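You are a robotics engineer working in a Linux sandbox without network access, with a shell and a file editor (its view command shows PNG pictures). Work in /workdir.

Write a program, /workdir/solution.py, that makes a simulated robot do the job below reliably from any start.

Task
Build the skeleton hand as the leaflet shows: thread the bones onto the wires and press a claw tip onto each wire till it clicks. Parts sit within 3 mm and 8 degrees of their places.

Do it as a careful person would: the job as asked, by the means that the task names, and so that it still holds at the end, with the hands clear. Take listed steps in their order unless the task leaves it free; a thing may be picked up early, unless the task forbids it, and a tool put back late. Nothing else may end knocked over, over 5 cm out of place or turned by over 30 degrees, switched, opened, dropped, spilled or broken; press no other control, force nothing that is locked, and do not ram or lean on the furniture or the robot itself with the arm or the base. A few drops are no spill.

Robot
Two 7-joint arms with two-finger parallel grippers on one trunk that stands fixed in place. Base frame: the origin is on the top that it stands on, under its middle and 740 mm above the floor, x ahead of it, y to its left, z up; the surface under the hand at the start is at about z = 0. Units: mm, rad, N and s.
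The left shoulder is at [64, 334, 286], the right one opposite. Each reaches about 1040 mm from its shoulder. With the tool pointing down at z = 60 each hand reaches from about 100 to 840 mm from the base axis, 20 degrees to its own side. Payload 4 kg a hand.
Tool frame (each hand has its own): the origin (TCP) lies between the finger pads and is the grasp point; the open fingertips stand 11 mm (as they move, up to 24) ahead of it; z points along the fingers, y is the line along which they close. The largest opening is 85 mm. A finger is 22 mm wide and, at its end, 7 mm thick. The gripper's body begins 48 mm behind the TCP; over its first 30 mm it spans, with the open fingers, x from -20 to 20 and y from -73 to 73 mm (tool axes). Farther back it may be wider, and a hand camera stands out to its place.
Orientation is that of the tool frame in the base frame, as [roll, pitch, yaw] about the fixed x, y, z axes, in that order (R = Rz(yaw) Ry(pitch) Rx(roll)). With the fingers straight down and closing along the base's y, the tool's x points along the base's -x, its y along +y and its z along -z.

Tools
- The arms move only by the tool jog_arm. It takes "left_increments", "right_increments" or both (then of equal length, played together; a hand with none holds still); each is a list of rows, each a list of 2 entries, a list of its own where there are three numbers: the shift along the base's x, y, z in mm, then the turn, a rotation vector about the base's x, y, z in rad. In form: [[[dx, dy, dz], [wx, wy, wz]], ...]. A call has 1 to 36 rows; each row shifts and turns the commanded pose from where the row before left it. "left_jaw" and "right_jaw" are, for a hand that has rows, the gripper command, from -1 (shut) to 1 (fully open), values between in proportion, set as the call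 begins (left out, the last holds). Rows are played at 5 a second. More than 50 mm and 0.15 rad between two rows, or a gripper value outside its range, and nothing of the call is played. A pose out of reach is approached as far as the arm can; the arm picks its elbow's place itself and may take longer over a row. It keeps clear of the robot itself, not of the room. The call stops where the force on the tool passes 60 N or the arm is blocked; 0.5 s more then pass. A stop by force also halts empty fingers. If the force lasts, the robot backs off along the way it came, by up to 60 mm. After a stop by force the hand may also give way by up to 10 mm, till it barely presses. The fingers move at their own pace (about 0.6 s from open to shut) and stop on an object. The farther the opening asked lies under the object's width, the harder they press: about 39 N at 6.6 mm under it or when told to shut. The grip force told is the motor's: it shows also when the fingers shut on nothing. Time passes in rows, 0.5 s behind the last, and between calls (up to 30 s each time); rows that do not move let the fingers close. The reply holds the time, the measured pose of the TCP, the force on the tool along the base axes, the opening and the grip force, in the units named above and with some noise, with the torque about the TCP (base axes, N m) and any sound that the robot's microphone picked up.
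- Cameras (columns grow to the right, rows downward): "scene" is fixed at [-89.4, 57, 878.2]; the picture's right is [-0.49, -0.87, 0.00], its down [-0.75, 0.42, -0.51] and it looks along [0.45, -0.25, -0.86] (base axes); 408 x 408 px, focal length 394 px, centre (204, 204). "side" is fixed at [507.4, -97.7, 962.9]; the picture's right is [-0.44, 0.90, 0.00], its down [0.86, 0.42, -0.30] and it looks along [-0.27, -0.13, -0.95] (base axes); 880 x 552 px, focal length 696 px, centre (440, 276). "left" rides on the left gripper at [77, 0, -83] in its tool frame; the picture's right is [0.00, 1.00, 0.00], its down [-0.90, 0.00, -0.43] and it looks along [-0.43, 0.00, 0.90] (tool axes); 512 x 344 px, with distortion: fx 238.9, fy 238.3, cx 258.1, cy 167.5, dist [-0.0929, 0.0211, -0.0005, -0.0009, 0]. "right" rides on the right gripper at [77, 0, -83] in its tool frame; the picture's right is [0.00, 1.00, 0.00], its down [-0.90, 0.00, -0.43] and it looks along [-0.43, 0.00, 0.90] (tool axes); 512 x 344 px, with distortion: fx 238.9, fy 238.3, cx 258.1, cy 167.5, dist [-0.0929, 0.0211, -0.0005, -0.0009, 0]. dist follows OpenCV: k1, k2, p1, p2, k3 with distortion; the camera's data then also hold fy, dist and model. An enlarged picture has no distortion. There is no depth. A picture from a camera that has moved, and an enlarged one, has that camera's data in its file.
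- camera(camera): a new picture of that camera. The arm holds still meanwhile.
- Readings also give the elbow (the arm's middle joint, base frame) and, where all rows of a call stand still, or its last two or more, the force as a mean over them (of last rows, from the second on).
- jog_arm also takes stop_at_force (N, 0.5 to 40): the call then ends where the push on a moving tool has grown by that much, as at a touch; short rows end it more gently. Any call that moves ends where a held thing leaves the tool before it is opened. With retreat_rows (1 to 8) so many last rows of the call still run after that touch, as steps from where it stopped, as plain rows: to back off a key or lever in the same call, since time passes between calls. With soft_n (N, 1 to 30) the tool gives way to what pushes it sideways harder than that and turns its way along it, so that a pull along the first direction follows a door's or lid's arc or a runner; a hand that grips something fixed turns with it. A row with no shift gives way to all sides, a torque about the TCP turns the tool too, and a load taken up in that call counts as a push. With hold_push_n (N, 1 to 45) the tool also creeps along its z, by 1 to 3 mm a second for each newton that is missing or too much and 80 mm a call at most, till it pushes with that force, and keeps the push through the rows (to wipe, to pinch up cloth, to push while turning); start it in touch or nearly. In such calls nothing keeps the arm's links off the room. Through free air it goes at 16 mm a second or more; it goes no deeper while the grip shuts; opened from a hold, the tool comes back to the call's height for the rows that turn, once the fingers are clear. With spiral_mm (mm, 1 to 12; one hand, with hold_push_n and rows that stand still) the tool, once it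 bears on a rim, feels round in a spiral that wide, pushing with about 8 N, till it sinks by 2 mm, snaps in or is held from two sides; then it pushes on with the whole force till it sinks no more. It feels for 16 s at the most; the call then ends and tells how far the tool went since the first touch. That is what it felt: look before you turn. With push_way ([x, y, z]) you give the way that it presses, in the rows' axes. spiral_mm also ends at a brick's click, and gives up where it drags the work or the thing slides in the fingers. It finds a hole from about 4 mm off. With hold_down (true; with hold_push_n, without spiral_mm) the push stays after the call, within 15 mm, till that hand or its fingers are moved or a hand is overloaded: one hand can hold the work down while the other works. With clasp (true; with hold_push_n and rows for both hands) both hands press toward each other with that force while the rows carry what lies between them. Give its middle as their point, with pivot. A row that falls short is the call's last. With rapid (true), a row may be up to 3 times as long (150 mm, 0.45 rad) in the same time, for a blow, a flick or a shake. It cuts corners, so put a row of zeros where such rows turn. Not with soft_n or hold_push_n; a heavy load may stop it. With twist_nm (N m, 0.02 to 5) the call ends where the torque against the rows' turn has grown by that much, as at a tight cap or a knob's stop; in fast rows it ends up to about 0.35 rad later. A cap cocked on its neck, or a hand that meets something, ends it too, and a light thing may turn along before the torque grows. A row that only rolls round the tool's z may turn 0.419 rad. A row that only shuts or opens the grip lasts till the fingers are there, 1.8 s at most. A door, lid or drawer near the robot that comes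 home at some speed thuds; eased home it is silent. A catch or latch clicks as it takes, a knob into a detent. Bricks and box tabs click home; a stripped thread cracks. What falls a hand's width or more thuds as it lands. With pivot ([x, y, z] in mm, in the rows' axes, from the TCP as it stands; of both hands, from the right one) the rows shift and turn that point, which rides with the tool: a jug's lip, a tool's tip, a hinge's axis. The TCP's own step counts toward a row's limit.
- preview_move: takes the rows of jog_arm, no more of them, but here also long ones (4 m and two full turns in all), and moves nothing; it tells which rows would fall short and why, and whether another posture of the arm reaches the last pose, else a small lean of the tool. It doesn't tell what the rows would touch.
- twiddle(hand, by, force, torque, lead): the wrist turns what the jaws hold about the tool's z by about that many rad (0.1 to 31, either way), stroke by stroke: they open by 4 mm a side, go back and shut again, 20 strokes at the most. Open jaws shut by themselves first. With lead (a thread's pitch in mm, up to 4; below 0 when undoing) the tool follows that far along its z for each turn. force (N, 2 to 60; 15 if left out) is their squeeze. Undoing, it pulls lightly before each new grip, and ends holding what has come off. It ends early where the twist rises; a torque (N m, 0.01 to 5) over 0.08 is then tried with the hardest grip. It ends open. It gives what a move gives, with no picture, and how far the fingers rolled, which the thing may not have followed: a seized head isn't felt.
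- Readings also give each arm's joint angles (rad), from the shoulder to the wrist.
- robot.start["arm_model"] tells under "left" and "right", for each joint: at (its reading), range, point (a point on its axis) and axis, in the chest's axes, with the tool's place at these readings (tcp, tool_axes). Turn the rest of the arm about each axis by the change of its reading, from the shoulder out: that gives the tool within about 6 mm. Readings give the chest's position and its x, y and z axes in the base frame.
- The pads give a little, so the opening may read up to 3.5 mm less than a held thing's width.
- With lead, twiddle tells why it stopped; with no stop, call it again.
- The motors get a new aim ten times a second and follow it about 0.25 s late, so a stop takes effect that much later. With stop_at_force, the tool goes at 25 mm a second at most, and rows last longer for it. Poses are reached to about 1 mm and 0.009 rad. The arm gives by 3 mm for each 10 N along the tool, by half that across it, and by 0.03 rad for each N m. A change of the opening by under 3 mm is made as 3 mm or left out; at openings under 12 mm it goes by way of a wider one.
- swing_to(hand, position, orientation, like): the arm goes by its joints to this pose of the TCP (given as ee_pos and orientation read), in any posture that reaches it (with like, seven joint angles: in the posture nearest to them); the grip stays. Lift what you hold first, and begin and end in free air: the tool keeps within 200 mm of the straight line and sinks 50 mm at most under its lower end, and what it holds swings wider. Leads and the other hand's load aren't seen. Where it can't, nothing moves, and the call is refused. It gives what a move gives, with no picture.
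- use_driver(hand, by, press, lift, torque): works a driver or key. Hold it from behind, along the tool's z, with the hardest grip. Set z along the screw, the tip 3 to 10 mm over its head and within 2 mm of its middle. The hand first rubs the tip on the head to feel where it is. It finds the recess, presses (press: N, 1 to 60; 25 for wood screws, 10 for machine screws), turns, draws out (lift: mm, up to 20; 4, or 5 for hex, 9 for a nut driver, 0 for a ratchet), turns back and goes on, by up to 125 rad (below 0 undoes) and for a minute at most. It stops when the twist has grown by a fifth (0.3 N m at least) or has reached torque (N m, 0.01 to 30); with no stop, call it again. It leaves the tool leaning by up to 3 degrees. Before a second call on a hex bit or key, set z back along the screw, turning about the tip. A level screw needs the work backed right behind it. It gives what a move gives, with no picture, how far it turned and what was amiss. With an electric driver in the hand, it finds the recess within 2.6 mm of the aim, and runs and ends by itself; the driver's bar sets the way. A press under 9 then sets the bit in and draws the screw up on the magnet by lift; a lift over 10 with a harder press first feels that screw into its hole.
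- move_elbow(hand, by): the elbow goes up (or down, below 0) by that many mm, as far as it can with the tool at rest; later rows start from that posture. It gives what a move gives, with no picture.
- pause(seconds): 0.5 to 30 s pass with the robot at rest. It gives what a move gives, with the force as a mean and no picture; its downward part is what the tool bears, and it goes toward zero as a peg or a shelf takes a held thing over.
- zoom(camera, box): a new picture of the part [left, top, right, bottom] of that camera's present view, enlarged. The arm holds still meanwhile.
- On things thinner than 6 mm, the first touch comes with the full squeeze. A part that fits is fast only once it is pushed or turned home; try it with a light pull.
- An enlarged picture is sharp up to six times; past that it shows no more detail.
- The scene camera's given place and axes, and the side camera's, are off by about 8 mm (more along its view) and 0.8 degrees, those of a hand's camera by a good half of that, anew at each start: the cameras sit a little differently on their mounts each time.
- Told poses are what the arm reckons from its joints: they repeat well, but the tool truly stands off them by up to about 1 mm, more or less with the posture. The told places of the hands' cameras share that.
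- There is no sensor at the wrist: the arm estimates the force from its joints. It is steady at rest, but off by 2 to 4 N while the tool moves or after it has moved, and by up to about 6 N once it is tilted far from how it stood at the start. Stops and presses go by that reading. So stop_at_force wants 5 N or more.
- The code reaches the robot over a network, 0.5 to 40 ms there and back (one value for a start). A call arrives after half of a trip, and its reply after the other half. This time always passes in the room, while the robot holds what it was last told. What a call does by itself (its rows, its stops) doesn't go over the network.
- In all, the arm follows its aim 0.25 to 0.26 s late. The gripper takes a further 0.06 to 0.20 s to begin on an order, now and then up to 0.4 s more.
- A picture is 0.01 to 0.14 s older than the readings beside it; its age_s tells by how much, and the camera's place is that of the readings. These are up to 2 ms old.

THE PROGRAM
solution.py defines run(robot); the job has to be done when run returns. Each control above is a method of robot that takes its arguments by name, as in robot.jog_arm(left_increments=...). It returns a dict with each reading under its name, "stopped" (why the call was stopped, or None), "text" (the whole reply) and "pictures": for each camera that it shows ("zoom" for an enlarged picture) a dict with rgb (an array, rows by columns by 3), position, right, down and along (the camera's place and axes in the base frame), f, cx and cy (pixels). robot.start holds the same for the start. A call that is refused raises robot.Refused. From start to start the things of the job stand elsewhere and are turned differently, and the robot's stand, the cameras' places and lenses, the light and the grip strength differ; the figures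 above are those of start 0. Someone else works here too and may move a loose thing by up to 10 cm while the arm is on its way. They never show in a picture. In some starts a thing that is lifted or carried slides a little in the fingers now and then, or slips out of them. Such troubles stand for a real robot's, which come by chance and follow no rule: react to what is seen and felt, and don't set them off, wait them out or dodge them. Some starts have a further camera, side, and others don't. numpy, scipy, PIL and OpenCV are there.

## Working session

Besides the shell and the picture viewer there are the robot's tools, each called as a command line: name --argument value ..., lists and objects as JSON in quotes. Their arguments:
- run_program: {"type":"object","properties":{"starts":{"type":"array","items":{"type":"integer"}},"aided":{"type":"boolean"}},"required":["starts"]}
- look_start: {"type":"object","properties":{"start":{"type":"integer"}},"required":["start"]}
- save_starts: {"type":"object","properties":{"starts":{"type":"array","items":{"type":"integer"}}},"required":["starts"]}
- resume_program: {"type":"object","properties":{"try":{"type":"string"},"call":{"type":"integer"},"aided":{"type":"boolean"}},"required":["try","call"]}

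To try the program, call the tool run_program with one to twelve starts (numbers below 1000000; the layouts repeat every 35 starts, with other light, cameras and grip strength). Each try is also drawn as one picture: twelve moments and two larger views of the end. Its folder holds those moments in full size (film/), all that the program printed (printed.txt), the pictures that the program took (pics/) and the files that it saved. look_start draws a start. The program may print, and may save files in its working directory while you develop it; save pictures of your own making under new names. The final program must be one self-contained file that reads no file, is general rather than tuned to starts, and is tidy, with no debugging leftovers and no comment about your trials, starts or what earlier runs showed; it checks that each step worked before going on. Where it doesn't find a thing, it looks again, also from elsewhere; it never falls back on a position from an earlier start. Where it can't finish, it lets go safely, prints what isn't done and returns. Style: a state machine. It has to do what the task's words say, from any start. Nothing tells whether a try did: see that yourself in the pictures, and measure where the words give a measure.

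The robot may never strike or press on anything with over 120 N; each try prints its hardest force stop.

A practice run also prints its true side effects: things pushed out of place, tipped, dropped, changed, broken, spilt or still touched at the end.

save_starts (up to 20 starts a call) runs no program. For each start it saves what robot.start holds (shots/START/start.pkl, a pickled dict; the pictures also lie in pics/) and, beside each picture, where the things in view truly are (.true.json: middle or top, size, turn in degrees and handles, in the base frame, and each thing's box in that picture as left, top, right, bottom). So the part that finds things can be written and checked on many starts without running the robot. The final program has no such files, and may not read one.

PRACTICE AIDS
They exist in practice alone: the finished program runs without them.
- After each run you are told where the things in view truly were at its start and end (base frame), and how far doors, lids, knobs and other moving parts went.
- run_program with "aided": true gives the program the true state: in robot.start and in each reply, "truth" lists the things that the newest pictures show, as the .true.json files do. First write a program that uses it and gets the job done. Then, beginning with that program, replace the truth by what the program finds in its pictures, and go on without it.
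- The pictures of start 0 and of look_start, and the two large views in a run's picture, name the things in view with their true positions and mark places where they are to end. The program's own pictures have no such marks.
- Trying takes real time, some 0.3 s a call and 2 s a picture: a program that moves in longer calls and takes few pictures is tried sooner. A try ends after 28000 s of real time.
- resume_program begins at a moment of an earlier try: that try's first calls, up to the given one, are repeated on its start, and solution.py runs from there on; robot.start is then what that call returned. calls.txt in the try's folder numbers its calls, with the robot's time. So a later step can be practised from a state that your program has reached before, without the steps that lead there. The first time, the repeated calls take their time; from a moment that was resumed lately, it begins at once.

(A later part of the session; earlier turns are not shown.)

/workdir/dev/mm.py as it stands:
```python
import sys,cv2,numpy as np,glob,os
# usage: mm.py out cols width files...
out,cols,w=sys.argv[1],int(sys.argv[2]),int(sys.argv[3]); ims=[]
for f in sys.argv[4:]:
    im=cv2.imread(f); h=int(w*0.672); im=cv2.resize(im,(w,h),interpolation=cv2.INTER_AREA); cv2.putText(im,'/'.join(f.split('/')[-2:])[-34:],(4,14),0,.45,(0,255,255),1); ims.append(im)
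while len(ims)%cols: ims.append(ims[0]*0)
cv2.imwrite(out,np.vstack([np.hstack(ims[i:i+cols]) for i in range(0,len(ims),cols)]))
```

View /workdir/runs/028_start33/film.png

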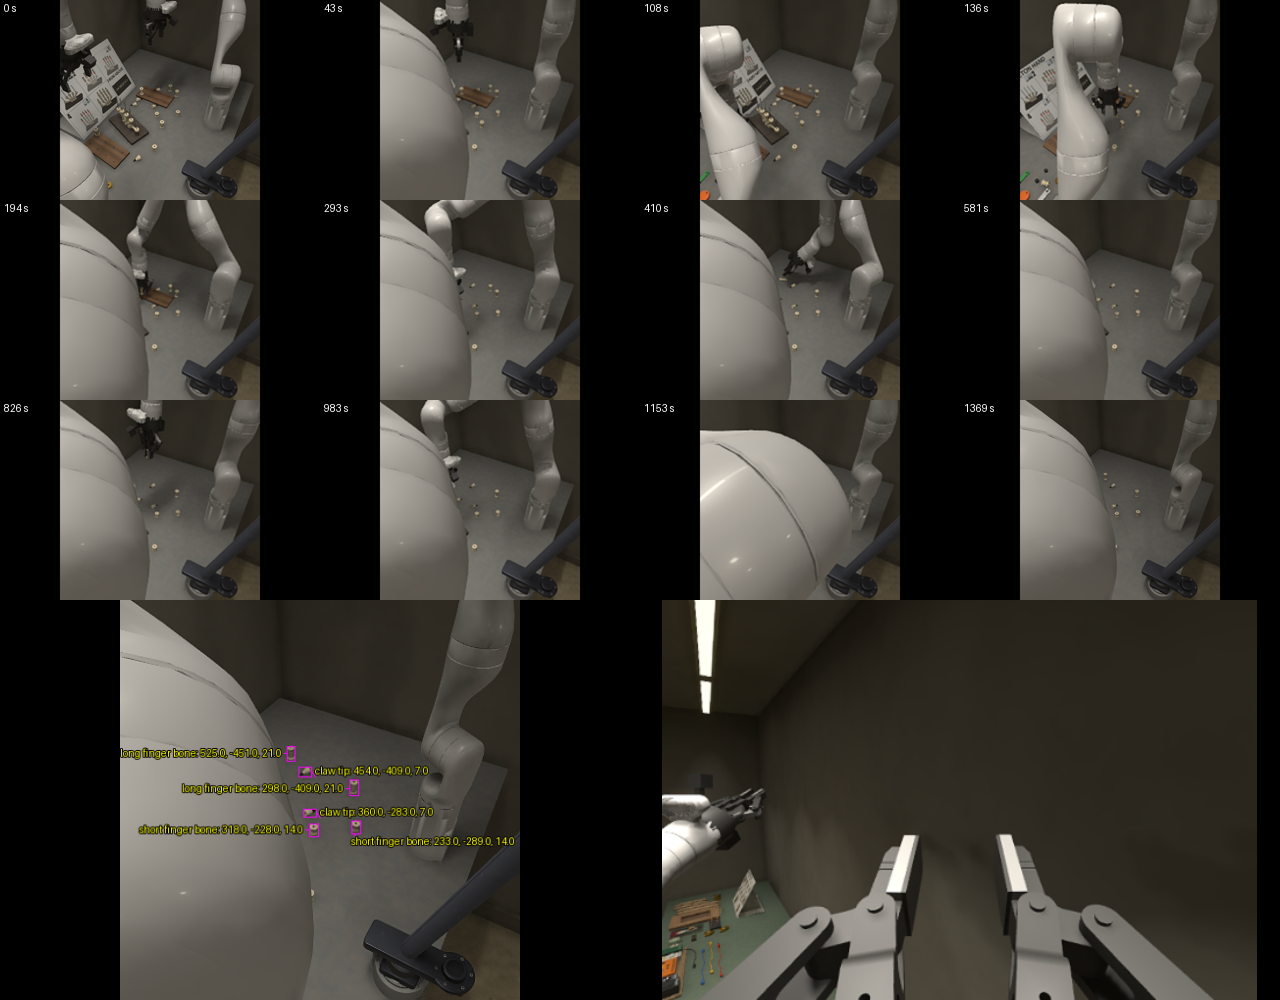

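```bash
cd /workdir && W=220 ./lv 028_start33 90 500
```

```text
[94] t=72 CHOOSE left ('long bone', 0)
 grip left mount part [492.64 7.37 33. ] [0. 0. 1.] tcp [492.64 7.37 38.92] tilt 0 y [-0.71 -0.71] 36.0 None fail 0.0
[94] t=72 INSPECT left ('long bone', 0)
 fit inspect [96, 98] d [-1.04 0.6 -0.52] r [-0.14 -0.03 0.84] like [0.93, 0.91]
 fit inspect [96, 98] d [0.04 -0.01 -0. ] r [-0. 0. 0.51] like [0.92, 0.91]
 grip left mount part [491.64 7.96 33. ] [0. 0. 1.] tcp [491.64 7.96 38.92] tilt 0 y [-0.71 -0.71] 36.0 None fail 0.0
[98] t=103 PICK left ('long bone', 0)
 fit pick [100] d [0.06 0.38 -0.08] r [0.05 0.21 -0.01] like [0.92]
 move 102 [492.4, 8.1, 42.8] F [0.7, 0.0, 1.5] w 36.9 corner 18.5 
 move 103 [492.2, 8.1, 42.6] F [0.7, 0.2, 1.8] w 36.9 corner 18.3 
 move 104 [490.8, 8.0, 43.5] F [0.6, -0.7, 0.6] w 36.9 corner 19.1 
 move 105 [492.3, 8.8, 42.1] F [0.2, -1.0, 0.6] w 36.9 corner 17.7 
 move 106 [491.7, 9.5, 39.4] F [-0.1, -0.6, 0.4] w 36.9 corner 15.1 
 move 107 [491.8, 9.6, 39.5] F [0.0, -0.5, 1.0] w 18.7 corner 15.2 
[108] t=113 CARRY left ('long bone', 0)
[108] t=113 AIM left ('long bone', 0)
 fit refit_held [110] d [0.08 -0.48 0.23] r [-0.06 0.27 0.01] like [0.83]
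 fit refit_held [112] d [0.01 -0.44 0.09] r [-0.01 0.36 0.01] like [0.83]
 fit refit_palm [110, 112] d [-0.43 1.04 0.2 ] r [-0. 0.04 0.78] like [0.88, 0.84]
 fit refit_held [115] d [-0.48 -0.01 -0.3 ] r [-0.02 -0.12 0. ] like [0.81]
 fit palm_stays [115] d [-0.47 0.19 -0. ] r [-0. 0. -0.49] like [0.78]
[117] t=122 THREAD left ('long bone', 0)
 move 118 [332.8, -78.8, 130.6] F [-0.4, -1.5, 1.1] w 18.7 depth 7.0 
 move 119 [332.3, -79.4, 98.8] F [-0.2, -1.4, 1.7] w 18.7 depth 38.8 
 fit palm_stays [120] d [0.18 -0.34 -0. ] r [-0. 0. -0.45] like [0.87]
 move 121 [332.2, -79.4, 98.7] F [0.1, -1.6, 1.8] w 32.8 corner 74.4 
 move 122 [331.6, -79.2, 165.0] F [0.4, -2.2, -0.4] w 32.8 corner 140.7 
[122] t=128 CHECK left ('long bone', 0)
 fit refit_palm [124, 126] d [0.13 0.66 0.06] r [-0. 0.06 0.31] like [0.87, 0.87]
 fit check [124, 126] d [-0.15 -0.23 0.46] r [0.24 -0.23 0. ] like [0.87, 0.87]
[126] t=134 CHOOSE left ('long bone', 4)
 grip left mount part [264.56 -182.23 21. ] [0. 0. 1.] tcp [264.56 -182.23 26.92] tilt 0 y [-0.87 -0.5 ] 36.0 None fail 0.0
[126] t=134 INSPECT left ('long bone', 4)
 fit inspect [128, 130] d [-0.87 0.98 -0.17] r [-0.06 -0.03 1.25] like [0.92, 0.92]
 fit inspect [128, 130] d [0. -0.01 -0. ] r [-0. -0. 1.46] like [0.92, 0.92]
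 grip left mount part [263.68 -181.26 21. ] [-0. 0. 1.] tcp [263.68 -181.26 26.92] tilt 0 y [-0.87 -0.5 ] 36.0 None fail 0.0
[130] t=137 PICK left ('long bone', 4)
 fit pick [132] d [0.1 0.42 -0.03] r [-0.08 0.08 -0.01] like [0.86]
 move 134 [264.2, -181.0, 31.2] F [0.0, -0.7, 1.4] w 35.9 corner 6.9 
 move 135 [264.1, -180.8, 31.0] F [0.0, -0.9, 1.5] w 35.9 corner 6.7 
 move 136 [262.9, -180.1, 26.6] F [0.7, -1.0, 0.8] w 35.9 corner 2.3 
 move 137 [262.9, -180.2, 26.7] F [1.0, -1.2, 0.9] w 20.3 corner 2.4 
[138] t=145 CARRY left ('long bone', 4)
[138] t=145 AIM left ('long bone', 4)
 fit refit_held [140] d [0.05 -0.62 0.19] r [0.11 0.27 -0.01] like [0.83]
 fit refit_held [142] d [0.16 -0.13 0.09] r [-0.02 0.16 0. ] like [0.85]
 fit refit_palm [140, 142] d [-0.09 -1.35 -0.24] r [-0.02 0.01 -0.89] like [0.89, 0.87]
 fit refit_held [145] d [-0.42 -0.15 -0.35] r [-0. -0.03 -0. ] like [0.78]
 fit palm_stays [145] d [-0.19 -0.03 0. ] r [-0. 0. -0.04] like [0.71]
[148] t=155 THREAD left ('long bone', 4)
 move 149 [463.9, -124.9, 174.9] F [0.1, -0.4, 2.3] w 20.3 depth 7.6 
 move 150 [464.1, -125.0, 112.3] F [0.2, -0.8, 1.2] w 20.3 depth 70.2 
 fit palm_stays [151] d [0.72 0.19 -0. ] r [-0. 0. -0.38] like [0.76]
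 move 152 [464.2, -124.8, 113.7] F [0.5, -1.1, 1.0] w 33.3 corner 89.3 
 move 153 [463.9, -125.0, 210.3] F [-0.3, -1.0, -1.3] w 33.3 corner 185.9 
[153] t=162 CHECK left ('long bone', 4)
 fit refit_palm [155, 157] d [0.22 0.18 -0.05] r [-0.04 -0.03 0.41] like [0.88, 0.87]
 fit check [155, 157] d [-0.03 -0.1 0.91] r [0.27 -0.19 0. ] like [0.86, 0.87]
[157] t=168 CHOOSE left ('long bone', 1)
 grip right mount part [467.42 -319.91 33. ] [0. 0. 1.] tcp [467.42 -319.91 38.92] tilt 0 y [0.97 0.26] 36.0 None fail 0.0
[159] t=178 INSPECT right ('long bone', 1)
 fit inspect [161, 163] d [-0.51 0.73 1.16] r [0.53 0.02 -1.54] like [0.96, 0.97]
 fit inspect [161, 163] d [-0.01 -0.11 0. ] r [0. 0. -0.21] like [0.94, 0.96]
 grip right mount part [466.9 -319.29 33. ] [0. -0. 1.] tcp [466.9 -319.29 38.92] tilt 0 y [0.97 0.26] 36.0 None fail 0.0
[163] t=186 PICK right ('long bone', 1)
 fit pick [165] d [-0.5 -0.03 0.13] r [0.6 0.05 -0. ] like [0.95]
 move 167 [467.0, -319.6, 42.7] F [-2.4, -1.6, 2.7] w 36.4 corner 18.4 
 move 168 [466.3, -318.9, 43.6] F [-1.9, -1.7, 2.5] w 36.4 corner 19.2 
 move 169 [465.9, -319.5, 43.1] F [-1.0, -0.1, 1.4] w 36.4 corner 18.8 
 move 170 [466.8, -319.0, 43.1] F [-1.2, 0.8, 1.5] w 36.4 corner 18.8 
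 move 171 [465.8, -319.5, 39.3] F [-2.3, 0.8, 0.5] w 36.4 corner 15.0 
 move 172 [465.7, -319.5, 39.4] F [-0.6, -0.9, 0.5] w 19.2 corner 15.1 
[173] t=196 CARRY right ('long bone', 1)
[173] t=196 AIM right ('long bone', 1)
 fit refit_held [175] d [0.74 -0.43 -0.55] r [-0.13 1.93 0. ] like [0.9]
 fit refit_held [177] d [-2.23 0.12 1.06] r [0.11 -2.86 -0.01] like [0.92]
 fit refit_palm [175, 177] d [0.05 -0.58 0.58] r [0.02 -0.01 -1.01] like [0.58, 0.4]
[177] t=200 SURVEY right ('long bone', 1)
 move 179 [349.7, 319.4, 350.1] F [0.4, -1.8, 1.3] w 20.0 corner 324.1 ['heard: thud']
 palm [402.98 -102.61 -0.03] -0.346 [745. -730.] l(352 -432 21|1.00) c(453 -416 9|-0.28) s(382 203 10|-0.00) c(364 -276 9|-0.28) s(234 -290 14|1.00) s(232 -59 14|1.00) s(319 -229 14|1.00) c(268 14 9|-0.28) c(463 -278 9|-
[259] t=257 CHOOSE right ('long bone', 1)
[259] t=257 CARRY right ('long bone', 1)
[259] t=257 AIM right ('long bone', 1)
 fit refit_held [261] d [-0.44 0.01 -0.26] r [-0.01 0.13 0. ] like [0.22]
 fit refit_held [263] d [0.87 -0.06 0.63] r [0.02 -0.21 -0. ] like [0.16]
 fit refit_palm [261, 263] d [-0.11 -0.07 0.33] r [-0.01 0.01 0.2 ] like [0.87, 0.9]
 fit refit_held [266] d [0.06 -0.05 0.11] r [-0. -0.01 -0. ] like [0.21]
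 fit palm_stays [266] d [0.05 0.16 -0. ] r [0. 0. -0.04] like [0.85]
[269] t=284 THREAD right ('long bone', 1)
 move 270 [370.0, -89.6, 189.4] F [-1.4, -1.3, 1.5] w 16.9 depth 6.7 
 move 271 [370.2, -89.7, 189.2] F [-0.7, -1.4, 2.2] w 16.4 depth 6.9 row 3 T 
[271] t=287 BACK_OFF right ('long bone', 1)
 move 272 [370.1, -89.7, 215.9] F [-1.8, -0.6, -0.3] w 16.4 depth -19.8 
[272] t=288 CARRY right ('long bone', 1)
[272] t=288 AIM right ('long bone', 1)
 fit refit_held [274] d [0.1 -0.05 0.11] r [-0.02 0. -0. ] like [0.24]
 fit refit_held [276] d [-0.53 -0.06 -0.2 ] r [-0.03 0.07 -0. ] like [0.15]
 fit refit_palm [274, 276] d [-0.07 0.28 0.29] r [0. -0.01 0.03] like [0.82, 0.88]
 fit refit_held [279] d [0.13 -0.01 0.17] r [0. -0.05 -0. ] like [0.19]
 fit palm_stays [279] d [0.45 -0.21 -0. ] r [-0. 0. -0.13] like [0.85]
[282] t=296 THREAD right ('long bone', 1)
 move 283 [369.0, -89.9, 189.3] F [-1.2, -0.5, 0.4] w 16.4 depth 7.1 
 move 284 [369.4, -89.5, 189.1] F [-1.6, -1.1, 0.7] w 16.4 depth 7.3 row 2 T 
[284] t=299 BACK_OFF right ('long bone', 1)
 move 285 [369.6, -89.6, 216.4] F [-3.8, -1.4, 1.2] w 16.4 depth -20.0 
[285] t=300 CARRY right ('long bone', 1)
[285] t=300 AIM right ('long bone', 1)
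 fit refit_held [287] d [0.46 -0.01 0.35] r [-0.01 -0.14 0. ] like [0.21]
 fit refit_held [289] d [0.25 0.01 0.13] r [-0.01 -0.06 0. ] like [0.16]
 fit refit_palm [287, 289] d [0.09 -0.3 -0.41] r [0.01 0.02 -0.1 ] like [0.83, 0.87]
 fit refit_held [292] d [0.35 -0. 0.35] r [-0. -0. -0.] like [0.18]
 fit palm_stays [292] d [0.11 -0.1 -0. ] r [-0. 0. -0.05] like [0.85]
[293] t=307 THREAD right ('long bone', 1)
 move 294 [370.8, -90.6, 189.2] F [-0.3, 0.4, 2.2] w 16.4 depth 7.5 
 move 295 [370.8, -90.5, 189.0] F [-1.5, -0.2, 3.4] w 16.4 depth 7.7 row 2 T 
[295] t=310 BACK_OFF right ('long bone', 1)
 move 296 [370.1, -90.9, 216.6] F [-2.8, -0.5, -0.9] w 16.4 depth -19.9 
[296] t=311 CARRY right ('long bone', 1)
[296] t=311 AIM right ('long bone', 1)
 fit refit_held [298] d [-0.6 -0.01 -0.43] r [-0. 0.16 0. ] like [0.19]
 fit refit_held [300] d [-0.43 0.03 -0.32] r [0. 0.06 0. ] like [0.19]
 fit refit_palm [298, 300] d [-0.11 0.34 -0.17] r [0. 0.01 -0.04] like [0.77, 0.91]
 fit refit_held [303] d [-0.08 -0.01 -0.1 ] r [-0. 0.02 0. ] like [0.18]
 fit palm_stays [303] d [0.12 -0.16 0. ] r [-0. 0. 0.17] like [0.88]
[306] t=318 THREAD right ('long bone', 1)
 move 307 [369.3, -89.6, 189.6] F [-1.1, 0.6, 2.9] w 16.4 depth 6.1 
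 move 308 [369.5, -89.3, 189.3] F [-1.7, -0.8, 1.7] w 16.4 depth 6.4 row 3 T 
[308] t=321 BACK_OFF right ('long bone', 1)
 move 309 [369.7, -90.1, 215.1] F [-3.6, -2.1, 0.3] w 16.4 depth -19.4 
[309] t=322 CARRY right ('long bone', 1)
[309] t=322 SET_DOWN right ('long bone', 1)
 fit refit_held [312] d [-0.98 -0.02 -0.94] r [-0.08 -0.34 -0. ] like [0.23]
 move 313 [524.3, -429.3, 31.2] F [-2.5, -0.2, 1.0] w 16.4 corner 6.8 
 move 314 [523.4, -429.7, 30.7] F [-2.6, -1.4, 0.3] w 16.4 corner 6.2 
 move 315 [524.4, -429.4, 30.8] F [-3.6, -1.0, 1.4] w 16.4 corner 6.3 
 move 316 [523.5, -428.5, 30.9] F [-3.1, 0.2, 1.7] w 16.4 corner 6.5 
 move 317 [523.6, -429.9, 27.3] F [-2.5, -2.2, 2.3] w 16.4 corner 2.9 
 move 318 [524.3, -429.5, 27.1] F [-2.4, -0.7, 1.6] w 33.5 corner 2.7 
[319] t=342 CHOOSE right ('long bone', 1)
 grip right mount part [525.73 -428.49 21. ] [0. 0. 1.] tcp [525.73 -428.49 26.92] tilt 0 y [0.97 -0.26] 36.0 None fail 0.3
[319] t=342 INSPECT right ('long bone', 1)
 fit inspect [321, 323] d [-0.31 -1.83 -2.92] r [3.66 6.12 0.04] like [0.7, 0.48]
 fit inspect [321, 323] d [-1.17 -2.77 2.54] r [-1.5 -8.08 -0.24] like [0.71, 0.49]
 fit inspect [321, 323] d [-0.71 -2.98 0.03] r [-8.74 -0.32 0.01] like [0.43, 0.58]
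 fit inspect [321, 323] d [-0.51 -1.92 -0.73] r [-12.16 -5.2 -0.26] like [0.38, 0.62]
 fit inspect [321, 323] d [0.08 -2.87 -1.24] r [-1.36 1.43 -0.1 ] like [0.56, 0.56]
 fit inspect [321, 323] d [0.69 2.86 -0.79] r [-3.41 -1.67 -0.46] like [0.71, 0.51]
 fit inspect [321, 323] d [0.67 0.75 0. ] r [0. 0. 0.01] like [0.64, 0.51]
[323] t=350 SEARCH right ('long bone', 1)
 palm [402.77 -102.35 0.03] -0.344 [745. -730.] l(352 -432 21|1.00) s(382 203 10|-0.00) c(364 -276 9|-0.28) s(234 -290 14|1.00) s(232 -59 14|1.00) s(319 -229 14|1.00) c(268 14 9|-0.28) c(463 -278 9|-0.28) l(300 -410 21|1
[331] t=358 CHOOSE right ('long bone', 1)
 grip right mount part [351.51 -432.39 21. ] [0. 0. 1.] tcp [351.51 -432.39 26.92] tilt 0 y [0.97 0.26] 36.0 None fail 0.0
[331] t=358 INSPECT right ('long bone', 1)
 fit inspect [333, 335] d [-1.18 0.67 -0.6 ] r [-0.28 -0.2 0.3 ] like [0.94, 0.96]
 fit inspect [333, 335] d [-0.03 0.07 -0. ] r [-0. -0. 0.09] like [0.93, 0.95]
 grip right mount part [350.31 -431.65 21. ] [-0. 0. 1.] tcp [350.31 -431.65 26.92] tilt 0 y [0.97 0.26] 36.0 None fail 0.0
[335] t=364 PICK right ('long bone', 1)
 fit pick [337] d [-0.25 0.46 -0.02] r [-0.1 -0.08 -0. ] like [0.81]
 move 339 [349.6, -430.6, 30.4] F [-0.6, 0.7, 4.0] w 36.4 corner 6.0 
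 move 340 [350.5, -431.4, 30.6] F [-1.6, 0.5, 2.7] w 36.4 corner 6.2 
 move 341 [350.7, -431.6, 32.0] F [-2.5, 1.0, 0.7] w 36.4 corner 7.7 
 move 342 [349.7, -430.5, 30.3] F [-1.8, -2.0, 1.4] w 36.4 corner 5.9 
 move 343 [350.3, -431.4, 26.5] F [-1.8, 0.8, 1.2] w 36.4 corner 2.2 
 move 344 [350.3, -431.1, 27.4] F [-0.8, -0.3, 3.9] w 20.3 corner 3.1 
[345] t=374 CARRY right ('long bone', 1)
[345] t=374 AIM right ('long bone', 1)
 fit refit_held [347] d [0.25 -0.07 0.01] r [0.09 0.41 -0. ] like [0.91]
 fit refit_held [349] d [-0.04 -0.07 0.18] r [0.12 -0.08 0.01] like [0.91]
 fit refit_palm [347, 349] d [-0.07 0.12 0.35] r [-0.01 0.01 0.18] like [0.87, 0.88]
 fit refit_held [352] d [0.04 0.11 0.03] r [-0.01 0.1 0. ] like [0.87]
 fit palm_stays [352] d [0.18 0.1 -0. ] r [-0. 0. -0.06] like [0.84]
[354] t=381 THREAD right ('long bone', 1)
 move 355 [370.7, -90.7, 189.2] F [-3.1, -0.3, 2.4] w 20.3 depth 6.3 
 move 356 [371.1, -90.8, 125.1] F [0.1, -0.1, 0.3] w 20.3 depth 70.5 
 fit palm_stays [357] d [-0.07 -0.41 0. ] r [0. 0. -0.27] like [0.89]
 move 358 [371.2, -90.8, 125.3] F [0.0, 0.0, 0.4] w 33.5 corner 101.0 
 move 359 [370.5, -91.0, 222.6] F [-2.6, -0.1, 1.9] w 33.5 corner 198.3 
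[359] t=389 CHECK right ('long bone', 1)
 fit refit_palm [361, 363] d [-0.08 -0.07 0.01] r [0.02 0.06 -0.37] like [0.9, 0.87]
 fit check [361, 363] d [0.1 0.06 0.15] r [0.24 -0.08 0. ] like [0.86, 0.88]
[363] t=395 CHOOSE right ('long bone', 3)
 grip right stand part [530.25 -430.6 10.49] [0.94 0.33 -0. ] tcp [507.28 -438.63 26.3 ] tilt -40 y [-0.33 0.94] 36.0 None fail 0.8
[363] t=395 INSPECT right ('long bone', 3)
 fit inspect [365, 367] d [0.53 0.11 -0.68] r [1.31 0.08 0.02] like [0.94, 0.82]
 fit inspect [365, 367] d [-6.46 0.11 -0.67] r [0.75 -0.24 -0.02] like [0.94, 0.82]
 fit inspect [365, 367] d [-1.62 -6.55 -0.65] r [1.21 0.02 0. ] like [0.94, 0.82]
 fit inspect [365, 367] d [6.19 -4. -0.68] r [1.55 0.1 0.01] like [0.94, 0.82]
 fit inspect [365, 367] d [6.14 4.21 -0.68] r [0.84 -0.16 -0.02] like [0.94, 0.82]
 fit inspect [365, 367] d [-1.29 6.11 -0.25] r [-0.05 0.14 2.46] like [0.88, 0.79]
 fit inspect [365, 367] d [0.15 -0.02 -0. ] r [0. -0. 0.07] like [0.93, 0.81]
 grip right stand part [530.93 -430.51 10.49] [0.94 0.33 0. ] tcp [507.98 -438.57 26.3 ] tilt -40 y [-0.33 0.94] 36.0 None fail 0.8
[367] t=403 PICK right ('long bone', 3)
 fit pick [369] d [-2.57 -0.62 -0.86] r [-0.09 0.29 -0.05] like [0.9]
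 move 371 [505.9, -439.0, 29.5] F [-2.6, 1.3, 1.0] w 36.4 corner 3.8 
 move 372 [505.8, -438.6, 25.2] F [-1.4, -1.0, 1.8] w 36.4 corner -0.5 
 move 373 [505.7, -438.7, 26.3] F [-1.7, -0.2, 2.2] w 19.2 corner 0.6 
[374] t=416 CARRY right ('long bone', 3)
[374] t=416 SET_DOWN right ('long bone', 3)
 fit refit_held [379] d [0.69 -0.3 0.58] r [0.09 0.35 0.1 ] like [0.9]
[386] t=436 CHOOSE right ('long bone', 3)
 grip right mount part [526. -493.23 21. ] [0. 0. 1.] tcp [526. -493.23 26.92] tilt 0 y [-0.71 0.71] 36.0 None fail 1.1
[386] t=436 INSPECT right ('long bone', 3)
 fit inspect [388, 390] d [0.17 -0.3 -0.7 ] r [0.19 -0.4 -0.5 ] like [0.9, 0.8]
 fit inspect [388, 390] d [-6.81 -0.29 -0.75] r [0.21 -0.48 -0.76] like [0.9, 0.8]
 fit inspect [388, 390] d [-1.98 -6.98 -0.68] r [0.21 -0.46 -0.63] like [0.9, 0.8]
 fit inspect [388, 390] d [5.82 -4.39 -0.85] r [0.09 -0.49 -0.51] like [0.9, 0.8]
 fit inspect [388, 390] d [5.82 3.83 -0.84] r [0.13 -0.47 -0.49] like [0.9, 0.8]
 fit inspect [388, 390] d [-1.12 2.48 0.59] r [4.63 -0.08 0.54] like [0.71, 0.63]
 fit inspect [388, 390] d [-0.05 -0.02 -0. ] r [0. -0. -0.32] like [0.89, 0.81]
 grip right mount part [526.12 -493.55 21. ] [-0. -0. 1.] tcp [526.12 -493.55 26.92] tilt 0 y [-0.71 0.71] 36.0 None fail 1.1
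[390] t=441 PICK right ('long bone', 3)
 fit pick [392] d [-0.29 0.15 -0.05] r [-0.09 -0.1 -0. ] like [0.87]
 move 394 [525.9, -492.9, 30.0] F [-2.9, 1.0, 2.2] w 36.4 corner 5.7 
 move 395 [525.6, -493.2, 31.3] F [-2.6, 0.7, 2.6] w 36.4 corner 7.0 
 move 396 [526.2, -493.4, 27.5] F [-2.2, 0.5, 1.7] w 36.4 corner 3.2 
 move 397 [526.1, -493.4, 26.8] F [-2.5, -0.7, 1.3] w 19.2 corner 2.5 
[398] t=451 CARRY right ('long bone', 3)
[398] t=451 AIM right ('long bone', 3)
 fit refit_held [404] d [-0.32 -0.15 -0.35] r [0.04 0.04 0. ] like [0.94]
 fit refit_held [406] d [0.29 0.15 0.42] r [0.09 -0.06 0.01] like [0.93]
 fit refit_palm [404, 406] d [-0.16 -0.44 -0.43] r [0.02 0. 0.38] like [0.61, 0.45]
[406] t=470 SURVEY right ('long bone', 3)
 palm [403.1 -102.76 0.14] -0.346 [745. -730.] l(300 -410 21|1.00) c(452 -416 9|-0.28) s(382 203 10|-0.00) s(234 -290 14|1.00) c(364 -275 9|-0.28) s(232 -59 14|1.00) s(319 -228 14|1.00) c(268 13 9|-0.28) c(463 -277 9|-0.
[488] t=523 CHOOSE right ('long bone', 3)
[488] t=523 CARRY right ('long bone', 3)
[488] t=523 AIM right ('long bone', 3)
 fit refit_held [490] d [-0.47 -0.02 -0.12] r [0.02 0.04 -0.01] like [0.94]
 fit refit_held [492] d [0.39 -0.28 -0.13] r [-0.09 0.14 0. ] like [0.93]
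 fit refit_palm [490, 492] d [-0.34 -0.12 -0.57] r [0.03 0.01 0.15] like [0.6, 0.45]
[492] t=548 SURVEY right ('long bone', 3)
 palm [403.14 -102.7 -0.02] -0.347 [745. -730.] c(453 -416 9|-0.28) l(300 -409 21|1.00) s(382 203 10|-0.00) c(364 -276 9|-0.28) s(235 -290 14|1.00) s(232 -59 14|1.00) s(319 -228 14|1.00) c(463 -277 9|-0.28) c(268 13 9|-0
```

```bash
cd /workdir && W=220 ./lv 028_start16 770 830; ls runs/028_start33/film runs/028_start33/f | head -80
```

```text
[771] t=1106 CARRY left ('claw tip', 1)
[771] t=1106 AIM left ('claw tip', 1)
 fit refit_held [773] d [-0.62 0.33 -0.14] r [0.28 -0.03 -0. ] like [0.6]
 fit refit_held [775] d [-0.01 -0.18 0.26] r [-0.22 -0.23 0. ] like [0.57]
 fit refit_palm [773, 775] d [0.26 0.21 -0.77] r [0.03 -0. -0.2 ] like [0.92, 0.93]
 fit refit_held [778] d [0.2 0.03 0.09] r [0.01 0.11 -0. ] like [0.53]
 fit palm_stays [778] d [-0.35 -0.23 0. ] r [0. 0. 0.] like [0.94]
[781] t=1115 PUSH_ON left ('claw tip', 1)
 move 782 [305.3, -157.1, 192.2] F [-0.7, 0.8, -1.1] w 18.8 depth 3.8 row 11 T 
 move 783 [304.8, -156.3, 187.0] F [0.0, 0.1, -5.7] w 18.8 depth 9.1 row 12 T 
 move 784 [304.8, -156.3, 187.1] F [-0.2, 0.6, -1.1] w 32.8 corner 162.7 
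 move 785 [304.9, -157.3, 234.2] F [-0.6, 0.5, -3.2] w 32.8 corner 209.9 
[785] t=1124 CHECK left ('claw tip', 1)
 fit refit_palm [787, 789] d [0.09 -0.68 0.89] r [0.06 0.01 -0.07] like [0.91, 0.9]
 fit check [787, 789] d [-0.14 0.21 1.59] r [2.25 -1.09 0.04] like [0.78, 0.81]
[789] t=1128 PRESS left ('claw tip', 1)
 move 791 [304.0, -158.9, 228.7] F [0.4, 0.4, -2.0] w 0.0 corner 204.4 
 move 792 [305.7, -158.7, 227.6] F [-0.4, 0.5, -2.4] w 0.0 corner 203.3 
 move 793 [304.7, -158.9, 228.5] F [0.1, 0.4, -2.5] w 0.0 corner 204.2 
 move 794 [305.6, -159.7, 218.7] F [-0.4, 1.4, -0.9] w 0.0 corner 194.4 row 13 T 
 move 795 [305.6, -159.5, 218.5] F [-0.4, 1.3, 3.9] w 0.0 corner 194.2 
 move 796 [306.6, -160.4, 217.8] F [-0.3, 1.1, 9.3] w 0.0 corner 193.4 ['heard: snap']
 move 797 [305.1, -158.4, 251.7] F [-1.4, 1.6, -3.0] w 0.0 corner 227.4 
[797] t=1139 CHECK left ('claw tip', 1)
 fit refit_palm [799, 801] d [0.04 0.6 -0.47] r [0.09 0.01 0.12] like [0.91, 0.9]
 fit check [799, 801] d [0. 0.29 1.03] r [2.46 0.06 -0.01] like [0.79, 0.79]
[801] t=1142 CHOOSE left ('claw tip', 3)
 grip left pinch part [351.44 -58.32 9.44] [0.92 0.37 -0.11] tcp [347.42 -59.91 36.73] tilt 0 y [-0.37 0.93] 34.0 None fail 0.0
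[801] t=1142 INSPECT left ('claw tip', 3)
 fit inspect [803, 805] d [-0.59 -0.15 -0.08] r [-3.96 9.25 -0.78] like [0.91, 0.94]
 fit inspect [803, 805] d [0.01 0.02 0. ] r [-0. 0. -0.03] like [0.91, 0.94]
 grip left pinch part [350.86 -58.45 9.12] [0.9 0.34 -0.28] tcp [346.95 -59.93 37.14] tilt 0 y [-0.35 0.94] 34.0 None fail 0.0
[805] t=1148 PICK left ('claw tip', 3)
 fit pick [807] d [-0.13 0.13 0.04] r [0.08 -0.11 0.12] like [0.86]
 move 809 [346.5, -59.7, 40.8] F [-1.4, 1.3, -1.4] w 32.8 corner 16.5 
 move 810 [347.4, -59.0, 37.0] F [-1.2, 1.0, -1.5] w 32.8 corner 12.7 
 move 811 [348.0, -62.2, 44.2] F [-2.2, 0.2, 3.0] w 0.0 corner 19.9 row 1 (left hand): the force on the tool passed its limit a 
 TROUBLE row 1 (left hand): the force on the tool passed its limit at 100 N (the readings are from after the stop)[348. -62.2 44.2] [0.84 0.75 -0.14 1.7 0.14 0.7 1.73]
[811] t=1155 RECOVER left ('claw tip', 3)
 move 812 [347.9, -62.2, 44.1] F [-1.5, 0.2, -2.1] w 32.8 corner 19.7 
[813] t=1159 SEARCH left ('claw tip', 3)
 palm [303.53 -191.28 0.22] -1.629 [688. -780.] c(427 231 17|-0.28) c(361 -69 9|-0.28)
[821] t=1170 CHOOSE left ('claw tip', 3)
 grip left shift part [360.63 -68.67 9.12] [0.76 0.58 -0.28] tcp [361.93 -69.71 29.57] tilt 12 y [-0.99 0.13] 43.79802640150508 None fail 1.0
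[821] t=1170 INSPECT left ('claw tip', 3)
 fit inspect [823, 825] d [-0.09 0.93 -0.56] r [-0.78 0.14 -0.03] like [0.94, 0.94]
 fit inspect [823, 825] d [-0.09 -0.08 -0. ] r [-0. 0. -0.19] like [0.92, 0.93]
 grip left shift part [360.45 -67.82 9.12] [0.77 0.58 -0.28] tcp [361.74 -68.86 29.57] tilt 12 y [-0.99 0.14] 43.79605114226918 None fail 1.0
[825] t=1178 PICK left ('claw tip', 3)
 fit pick [827] d [0.19 -0.46 -0.02] r [-0.02 0.05 0.03] like [0.85]
 move 829 [362.1, -68.5, 33.1] F [-0.2, 2.0, -1.9] w 44.0 corner 7.0 
 move 830 [362.2, -70.0, 34.0] F [-0.1, 2.2, -2.9] w 44.0 corner 7.9 
 move 831 [361.9, -68.8, 33.9] F [-0.1, 1.6, -3.0] w 44.0 corner 7.8 
 move 832 [362.4, -69.8, 32.6] F [-0.1, 1.8, -2.4] w 44.0 corner 6.5 
 move 833 [360.8, -69.1, 30.5] F [-0.4, 2.2, -2.3] w 44.0 corner 4.4 
 move 834 [361.4, -69.4, 30.9] F [-0.7, 2.3, -0.6] w 20.0 corner 4.8 
runs/028_start33/f:
0096_inspect.jpg
0098_inspect.jpg
0100_pick.jpg
0110_refit_held.jpg
0110_refit_palm.jpg
0112_refit_held.jpg
0112_refit_palm.jpg
0115_palm_stays.jpg
0115_refit_held.jpg
0120_palm_stays.jpg
0124_check.jpg
0124_refit_palm.jpg
0126_check.jpg
0126_refit_palm.jpg
0128_inspect.jpg
0130_inspect.jpg
0132_pick.jpg
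0140_refit_held.jpg
0140_refit_palm.jpg
0142_refit_held.jpg
0142_refit_palm.jpg
0145_palm_stays.jpg
0145_refit_held.jpg
0151_palm_stays.jpg
0155_check.jpg
0155_refit_palm.jpg
0157_check.jpg
0157_refit_palm.jpg
0161_inspect.jpg
0163_inspect.jpg
0165_pick.jpg
0175_refit_held.jpg
0175_refit_palm.jpg
0177_refit_held.jpg
0177_refit_palm.jpg
0261_refit_held.jpg
0261_refit_palm.jpg
0263_refit_held.jpg
0263_refit_palm.jpg
0266_palm_stays.jpg
0266_refit_held.jpg
0274_refit_held.jpg
0274_refit_palm.jpg
0276_refit_held.jpg
0276_refit_palm.jpg
0279_palm_stays.jpg
0279_refit_held.jpg
0287_refit_held.jpg
0287_refit_palm.jpg
0289_refit_held.jpg
0289_refit_palm.jpg
0292_palm_stays.jpg
0292_refit_held.jpg
0298_refit_held.jpg
0298_refit_palm.jpg
0300_refit_held.jpg
0300_refit_palm.jpg
0303_palm_stays.jpg
0303_refit_held.jpg
0312_refit_held.jpg
0321_inspect.jpg
0323_inspect.jpg
0333_inspect.jpg
0335_inspect.jpg
0337_pick.jpg
0347_refit_held.jpg
0347_refit_palm.jpg
0349_refit_held.jpg
0349_refit_palm.jpg
0352_palm_stays.jpg
0352_refit_held.jpg
0357_palm_stays.jpg
0361_check.jpg
0361_refit_palm.jpg
0363_check.jpg
0363_refit_palm.jpg
0365_inspect.jpg
0367_inspect.jpg
0369_pick.jpg
```

```bash
cd /workdir && R=runs/028_start33/f; ./py dev/mm.py v/a.png 3 520 $R/0165_pick.jpg $R/0175_refit_palm.jpg $R/0177_refit_palm.jpg $R/0261_refit_held.jpg $R/0404_refit_palm.jpg $R/0406_refit_palm.jpg; cat src/e_shapes.py
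```

```text
# ------------------------------------------------------------------ shapes, and fitting them to pictures

IVORY, DARK, STEEL = 0, 1, 2


class Shape:
    """A rigid body: rows of (point, tangent, both faces' normals, look) for its edges, and its convex pieces."""

    def __init__(self, edges=None, pieces=()):
        self.edges = np.zeros((0, 13)) if edges is None else edges
        self.pieces = list(pieces)

    def __add__(self, other):
        return Shape(np.vstack([self.edges, other.edges]), self.pieces + other.pieces)

    def shifted(self, shift):
        return Shape(self.edges + np.r_[shift, np.zeros(10)], [(points + shift, look) for points, look in self.pieces])


def turned(profile, look, sides=36, step=2.5, ends=(True, True)):
    """A solid of revolution about z from its (height, radius) corners."""
    corners = np.array(profile, float)
    outward, around = heading(circle(sides)), heading(circle(sides) + np.pi / 2)
    before, after = heading(circle(sides) - np.pi / sides), heading(circle(sides) + np.pi / sides)
    slopes = [(-1.0, 0.0)] + [unit(np.array([-dr, dz])) for dz, dr in np.diff(corners, axis=0)] + [(1.0, 0.0)]
    rings = [z * UP + radius * outward for z, radius in corners]
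    rows = []
    for i, ring in enumerate(rings):
        if (i > 0 or ends[0]) and (i < len(rings) - 1 or ends[1]):
            rows.append(np.c_[ring, around, *[up * UP + out * outward for up, out in slopes[i:i + 2]]])
    for low, high, (up, out) in zip(rings, rings[1:], slopes[1:]):
        count = int(np.linalg.norm(high[0] - low[0]) / step) + 1
        normals = up * UP + out * before, up * UP + out * after
        rows += [np.c_[low + (k + 0.5) / count * (high - low), unit(high - low), *normals] for k in range(count)]
    edges = np.vstack(rows)
    return Shape(np.c_[edges, np.full(len(edges), look)], [(np.vstack(pair), look) for pair in zip(rings, rings[1:])])


def slab(half, look):
    """A box on z = 0, from half its length, half its width and its height."""
    rows = []
    for out in heading(circle(4)).round():
        along = np.cross(UP, out)
        reach = abs(along) @ half - 8
        for offset, up in itertools.product(np.linspace(-reach, reach, int(reach / 3)), (1, -1)):
            rows.append(np.r_[(out + UP * (up > 0)) * half + offset * along, along, out, up * UP, look])
    return Shape(np.array(rows), [((CORNERS * (2, 2, 1) - (1, 1, 0)) * half, look)])


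def rod(start, end, radius):
    """An ivory piece of which only the rough bulk is known."""
    ball = radius * heading(*lattice(circle(8), [-1.2, -0.4, 0.4, 1.2]).T)
    return Shape(pieces=[(np.vstack([ball + start, ball + end]), IVORY)])


class Kind:
    """A kind of part. Its own z runs along its bore, from the middle of its widest stretch."""

    def __init__(self, name, profile, point=()):
        self.name, self.profile = name, np.array(profile + point, float)
        self.foot, self.head = -self.profile[0, 0], self.profile[-1, 0]
        self.length, self.radius = self.foot + self.head, self.profile[:, 1].max()
        self.ivory_head = profile[-1][0]
        self.rim = self.profile[self.profile[:, 1] == self.radius, 0][-2:]
        self.shape = turned(profile, IVORY, ends=(True, not point))
        if point:
            self.shape += turned(profile[-1:] + point, DARK, ends=(False, True))


def bone_profile(length):
    end = [(length / 2 - depth, radius) for depth, radius in ((9, 7.4), (5, 10.5), (2, 10.5), (0, 8.7))]
    return tuple([(-z, radius) for z, radius in end[::-1]] + end)


LONG = Kind("long bone", bone_profile(42))
SHORT = Kind("short bone", bone_profile(27))
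CLAW = Kind("claw tip", ((-10.2, 8.3), (-8.7, 9.5), (0, 9.5), (6.8, 6), (11.8, 4.7)), ((18.8, 3.5), (25.8, 1.1)))
KINDS = (LONG, SHORT, CLAW)
CLAW_DROOP = 0.28
CLAW_DEPTH = 10.5

FINGERS = ("thumb", "index finger", "middle finger", "ring finger", "little finger")
WIRE_PLACES = np.array([-72.0, -34.0, 0.0, 34.0, 67.0])
KNUCKLE_TOPS = np.array([57.0, 88.0, 94.0, 89.0, 76.0])
LEAFLET_STACKS = ((LONG, CLAW),) + 4 * ((LONG, SHORT, CLAW),)
WIRE_TIPS = KNUCKLE_TOPS + [sum(kind.length for kind in stack[:-1]) + CLAW_DEPTH for stack in LEAFLET_STACKS]
KNUCKLE = ((-14, 6.5), (-11, 9.0), (-8, 10.3), (-4, 10.9), (-1.5, 10.4), (0, 9.3))
PALM_BASE = np.array([95.0, 50.0, 16.0])


def palm_shape(stacks):
    """The palm, its x along the row of wires, with the parts that each wire bears."""
    shape = slab(PALM_BASE, DARK) + rod((-18, 0, 24), (18, 0, 24), 14)
    for x, top, tip, stack in zip(WIRE_PLACES, KNUCKLE_TOPS, WIRE_TIPS, stacks):
        shape += turned(KNUCKLE, IVORY, ends=(False, True)).shifted((x, 0, top))
        shape += rod((0.35 * x, 0, 38), (x, 0, top - 12), 8)
        for kind in stack:
            shape += kind.shape.shifted((x, 0, top + kind.foot))
            top += kind.length
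        if top < tip:
            shape += turned(((top + 1, 2), (tip - 1.5, 2)), STEEL, 16, 4, (False, False)).shifted((x, 0, 0))
    return shape


class Body:
    """A shape at a place."""

    least_in_sight = 0.5

    def __init__(self, shape, place, axes):
        self.shape, self.place, self.axes = shape, np.array(place, float), np.array(axes, float)

    def world(self, points):
        return self.place + points @ self.axes.T

    def paint(self, view, image, looks, value=1):
        for points, look in self.shape.pieces:
            if look in looks:
                paint(image, view.project(self.world(points)), value)
        return image

    def outline(self, view, hidden):
        """The points of the outline that a view shows: places, pixels, outward directions and looks."""
        edges = self.shape.edges
        rays = edges[:, :3] - (view.origin - self.place) @ self.axes
        edges = edges[dot(edges[:, 6:9], rays) * dot(edges[:, 9:12], rays) < 0]
        points = self.world(edges[:, :3])
        pixels = view.project(points)
        along, out = (view.project(points + step @ self.axes.T) - pixels
                      for step in (edges[:, 3:6], edges[:, 6:9] + edges[:, 9:12]))
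        normals = unit(along[:, ::-1] * (1, -1))
        normals *= np.sign(dot(normals, out))[:, None]
        covered = self.paint(view, hidden.copy(), (IVORY,))
        beyond = view.index(pixels + normals * max(2.0, 0.7 * view.scale(self.place)))
        keep = view.shows(pixels) & (covered[beyond] == 0) & (hidden[view.index(pixels)] == 0)
        return points[keep], pixels[keep], normals[keep], edges[keep, 12]

    def edge_offsets(self, view, hidden, reach):
        """Looks for the outline within `reach` of where it is expected: points, how they move, offsets, trust."""
        points, pixels, normals, looks = self.outline(view, hidden)
        if len(points) < 6:
            return np.zeros((0, 8))
        scale = view.focal / ((points - view.origin) @ view.axes[:, 2])
        pitch = np.clip(0.25 * scale, 0.7, 2.0)
        count = int(np.clip(np.median(reach * scale / pitch), 2, 30))
        across, side = pitch[:, None] * normals, pitch[:, None] * normals[:, ::-1] * (1, -1)
        lines = pixels[:, None] + np.arange(-count - 4.5, count + 5)[:, None] * across[:, None]
        tint = np.mean([view.tints(lines + shift * side[:, None]) for shift in (-2, -1, 0, 1, 2)], axis=0)
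        sums = np.cumsum(tint, axis=1)
        middle = np.arange(4, 2 * count + 5)
        inside, outside = ((sums[:, middle + 4 * k] - sums[:, middle + 4 * k - 4]) / 4 for k in (0, 1))
        jump = (tint[:, middle] - tint[:, middle + 1]) + 0.5 * (tint[:, middle - 1] - tint[:, middle + 2])
        sharp = np.linalg.norm(jump * (1, 0.7, 0.7), axis=-1)
        sharp /= sharp + 0.15
        more_ivory = ramp(ivory(inside) - ivory(outside), -0.25, 1) + 0.15 * ivory(inside)
        darker = ramp(outside[..., 0] - inside[..., 0], -0.1, 0.15) * (1 - ivory(inside))
        score = sharp * np.choose(looks.astype(int)[:, None], [more_ivory, darker, 0.5])
        score *= np.exp(-0.5 * ((middle - count - 4) / (count + 1)) ** 2)
        best = score.argmax(1)
        rows = np.arange(len(best))
        left, peak, right = (sharp[rows, np.clip(best + k, 0, 2 * count)] for k in (-1, 0, 1))
        fine = np.clip((right - left) / np.maximum(2 * (2 * peak - left - right), 1e-3), -0.5, 0.5)
        sideways = unit(np.cross(points - view.origin, (normals[:, ::-1] * (1, -1)) @ view.axes[:, :2].T))
        sideways *= np.sign(dot(sideways, normals @ view.axes[:, :2].T))[:, None]
        trust = score[rows, best] / (0.3 ** 2 + (0.6 / scale) ** 2) * min(1, 60 / len(points)) ** 0.5
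        return np.c_[sideways, np.cross(points - self.place, sideways), (best + fine - count) * pitch / scale, trust]

    def fit(self, views, play, reaches=(5, 3, 2, 1.2, 1), others=(), frame=np.eye(3)):
        """Moves the body onto what the views show. `play` bounds its shifts along and turns about the frame's axes."""
        views = [(view, view.hidden(self, others)) for view in views]
        both = np.kron(np.eye(2), frame)
        stiffness = both @ np.diag(1 / np.maximum(play, 1e-4) ** 2) @ both.T
        moved = np.zeros(6)
        for reach in reaches:
            rows = np.vstack([self.edge_offsets(view, hidden, reach) for view, hidden in views] + [np.zeros((0, 8))])
            slopes, offsets, step = rows[:, :6], rows[:, 6], np.zeros(6)
            for width in (reach, reach / 2, reach / 3, reach / 3):
                weighted = slopes.T * 0.2 * rows[:, 7] / (1 + ((offsets - slopes @ step) / width) ** 2)
                step = np.linalg.solve(weighted @ slopes + stiffness, weighted @ offsets - stiffness @ moved)
            moved += step
            self.place, self.axes = self.place + step[:3], turn(step[3:]) @ self.axes
        return self

    def likeness(self, view, others=()):
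        """From 0 to 1: how well the ivory in a view agrees with the body's; None if too little of it is in sight."""
        mask = np.zeros(view.size[::-1], np.uint8)
        point_first = isinstance(self, Part) and self.axes[:, 2] @ (view.origin - self.place) > 0
        for look in (IVORY, DARK) if point_first else (DARK, IVORY):
            self.paint(view, mask, (look,), 1 + look)
        left, top, width, height = cv2.boundingRect(mask)
        margin = int(3 * view.scale(self.place)) + 2
        window = slice(max(top - margin, 0), top + height + margin), slice(max(left - margin, 0), left + width + margin)
        free = (view.free[window] > 0) & (view.hidden(self, others)[window] == 0)
        inside, near = (mask[window] == 1), cv2.dilate(mask[window], disc(margin)) > 0
        if (inside & free).sum() < max(30, self.least_in_sight * inside.sum()):
            return None
        tint = tints(view.soft[window]) - view.eye.bench
        seen, dark = ivory(tint), (mask[window] == 2) & free
        score = seen[inside & free].sum() / ((inside & free).sum() + seen[near & free & (mask[window] == 0)].sum())
        if isinstance(self, Part) and dark.sum() > 8:
            darker = np.median(tint[inside & free, 0]) - tint[dark, 0]
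            score *= 0.6 + 0.4 * min(1, ramp(darker, 0.15, 0.45).mean() / 0.85)
        return float(score)
```

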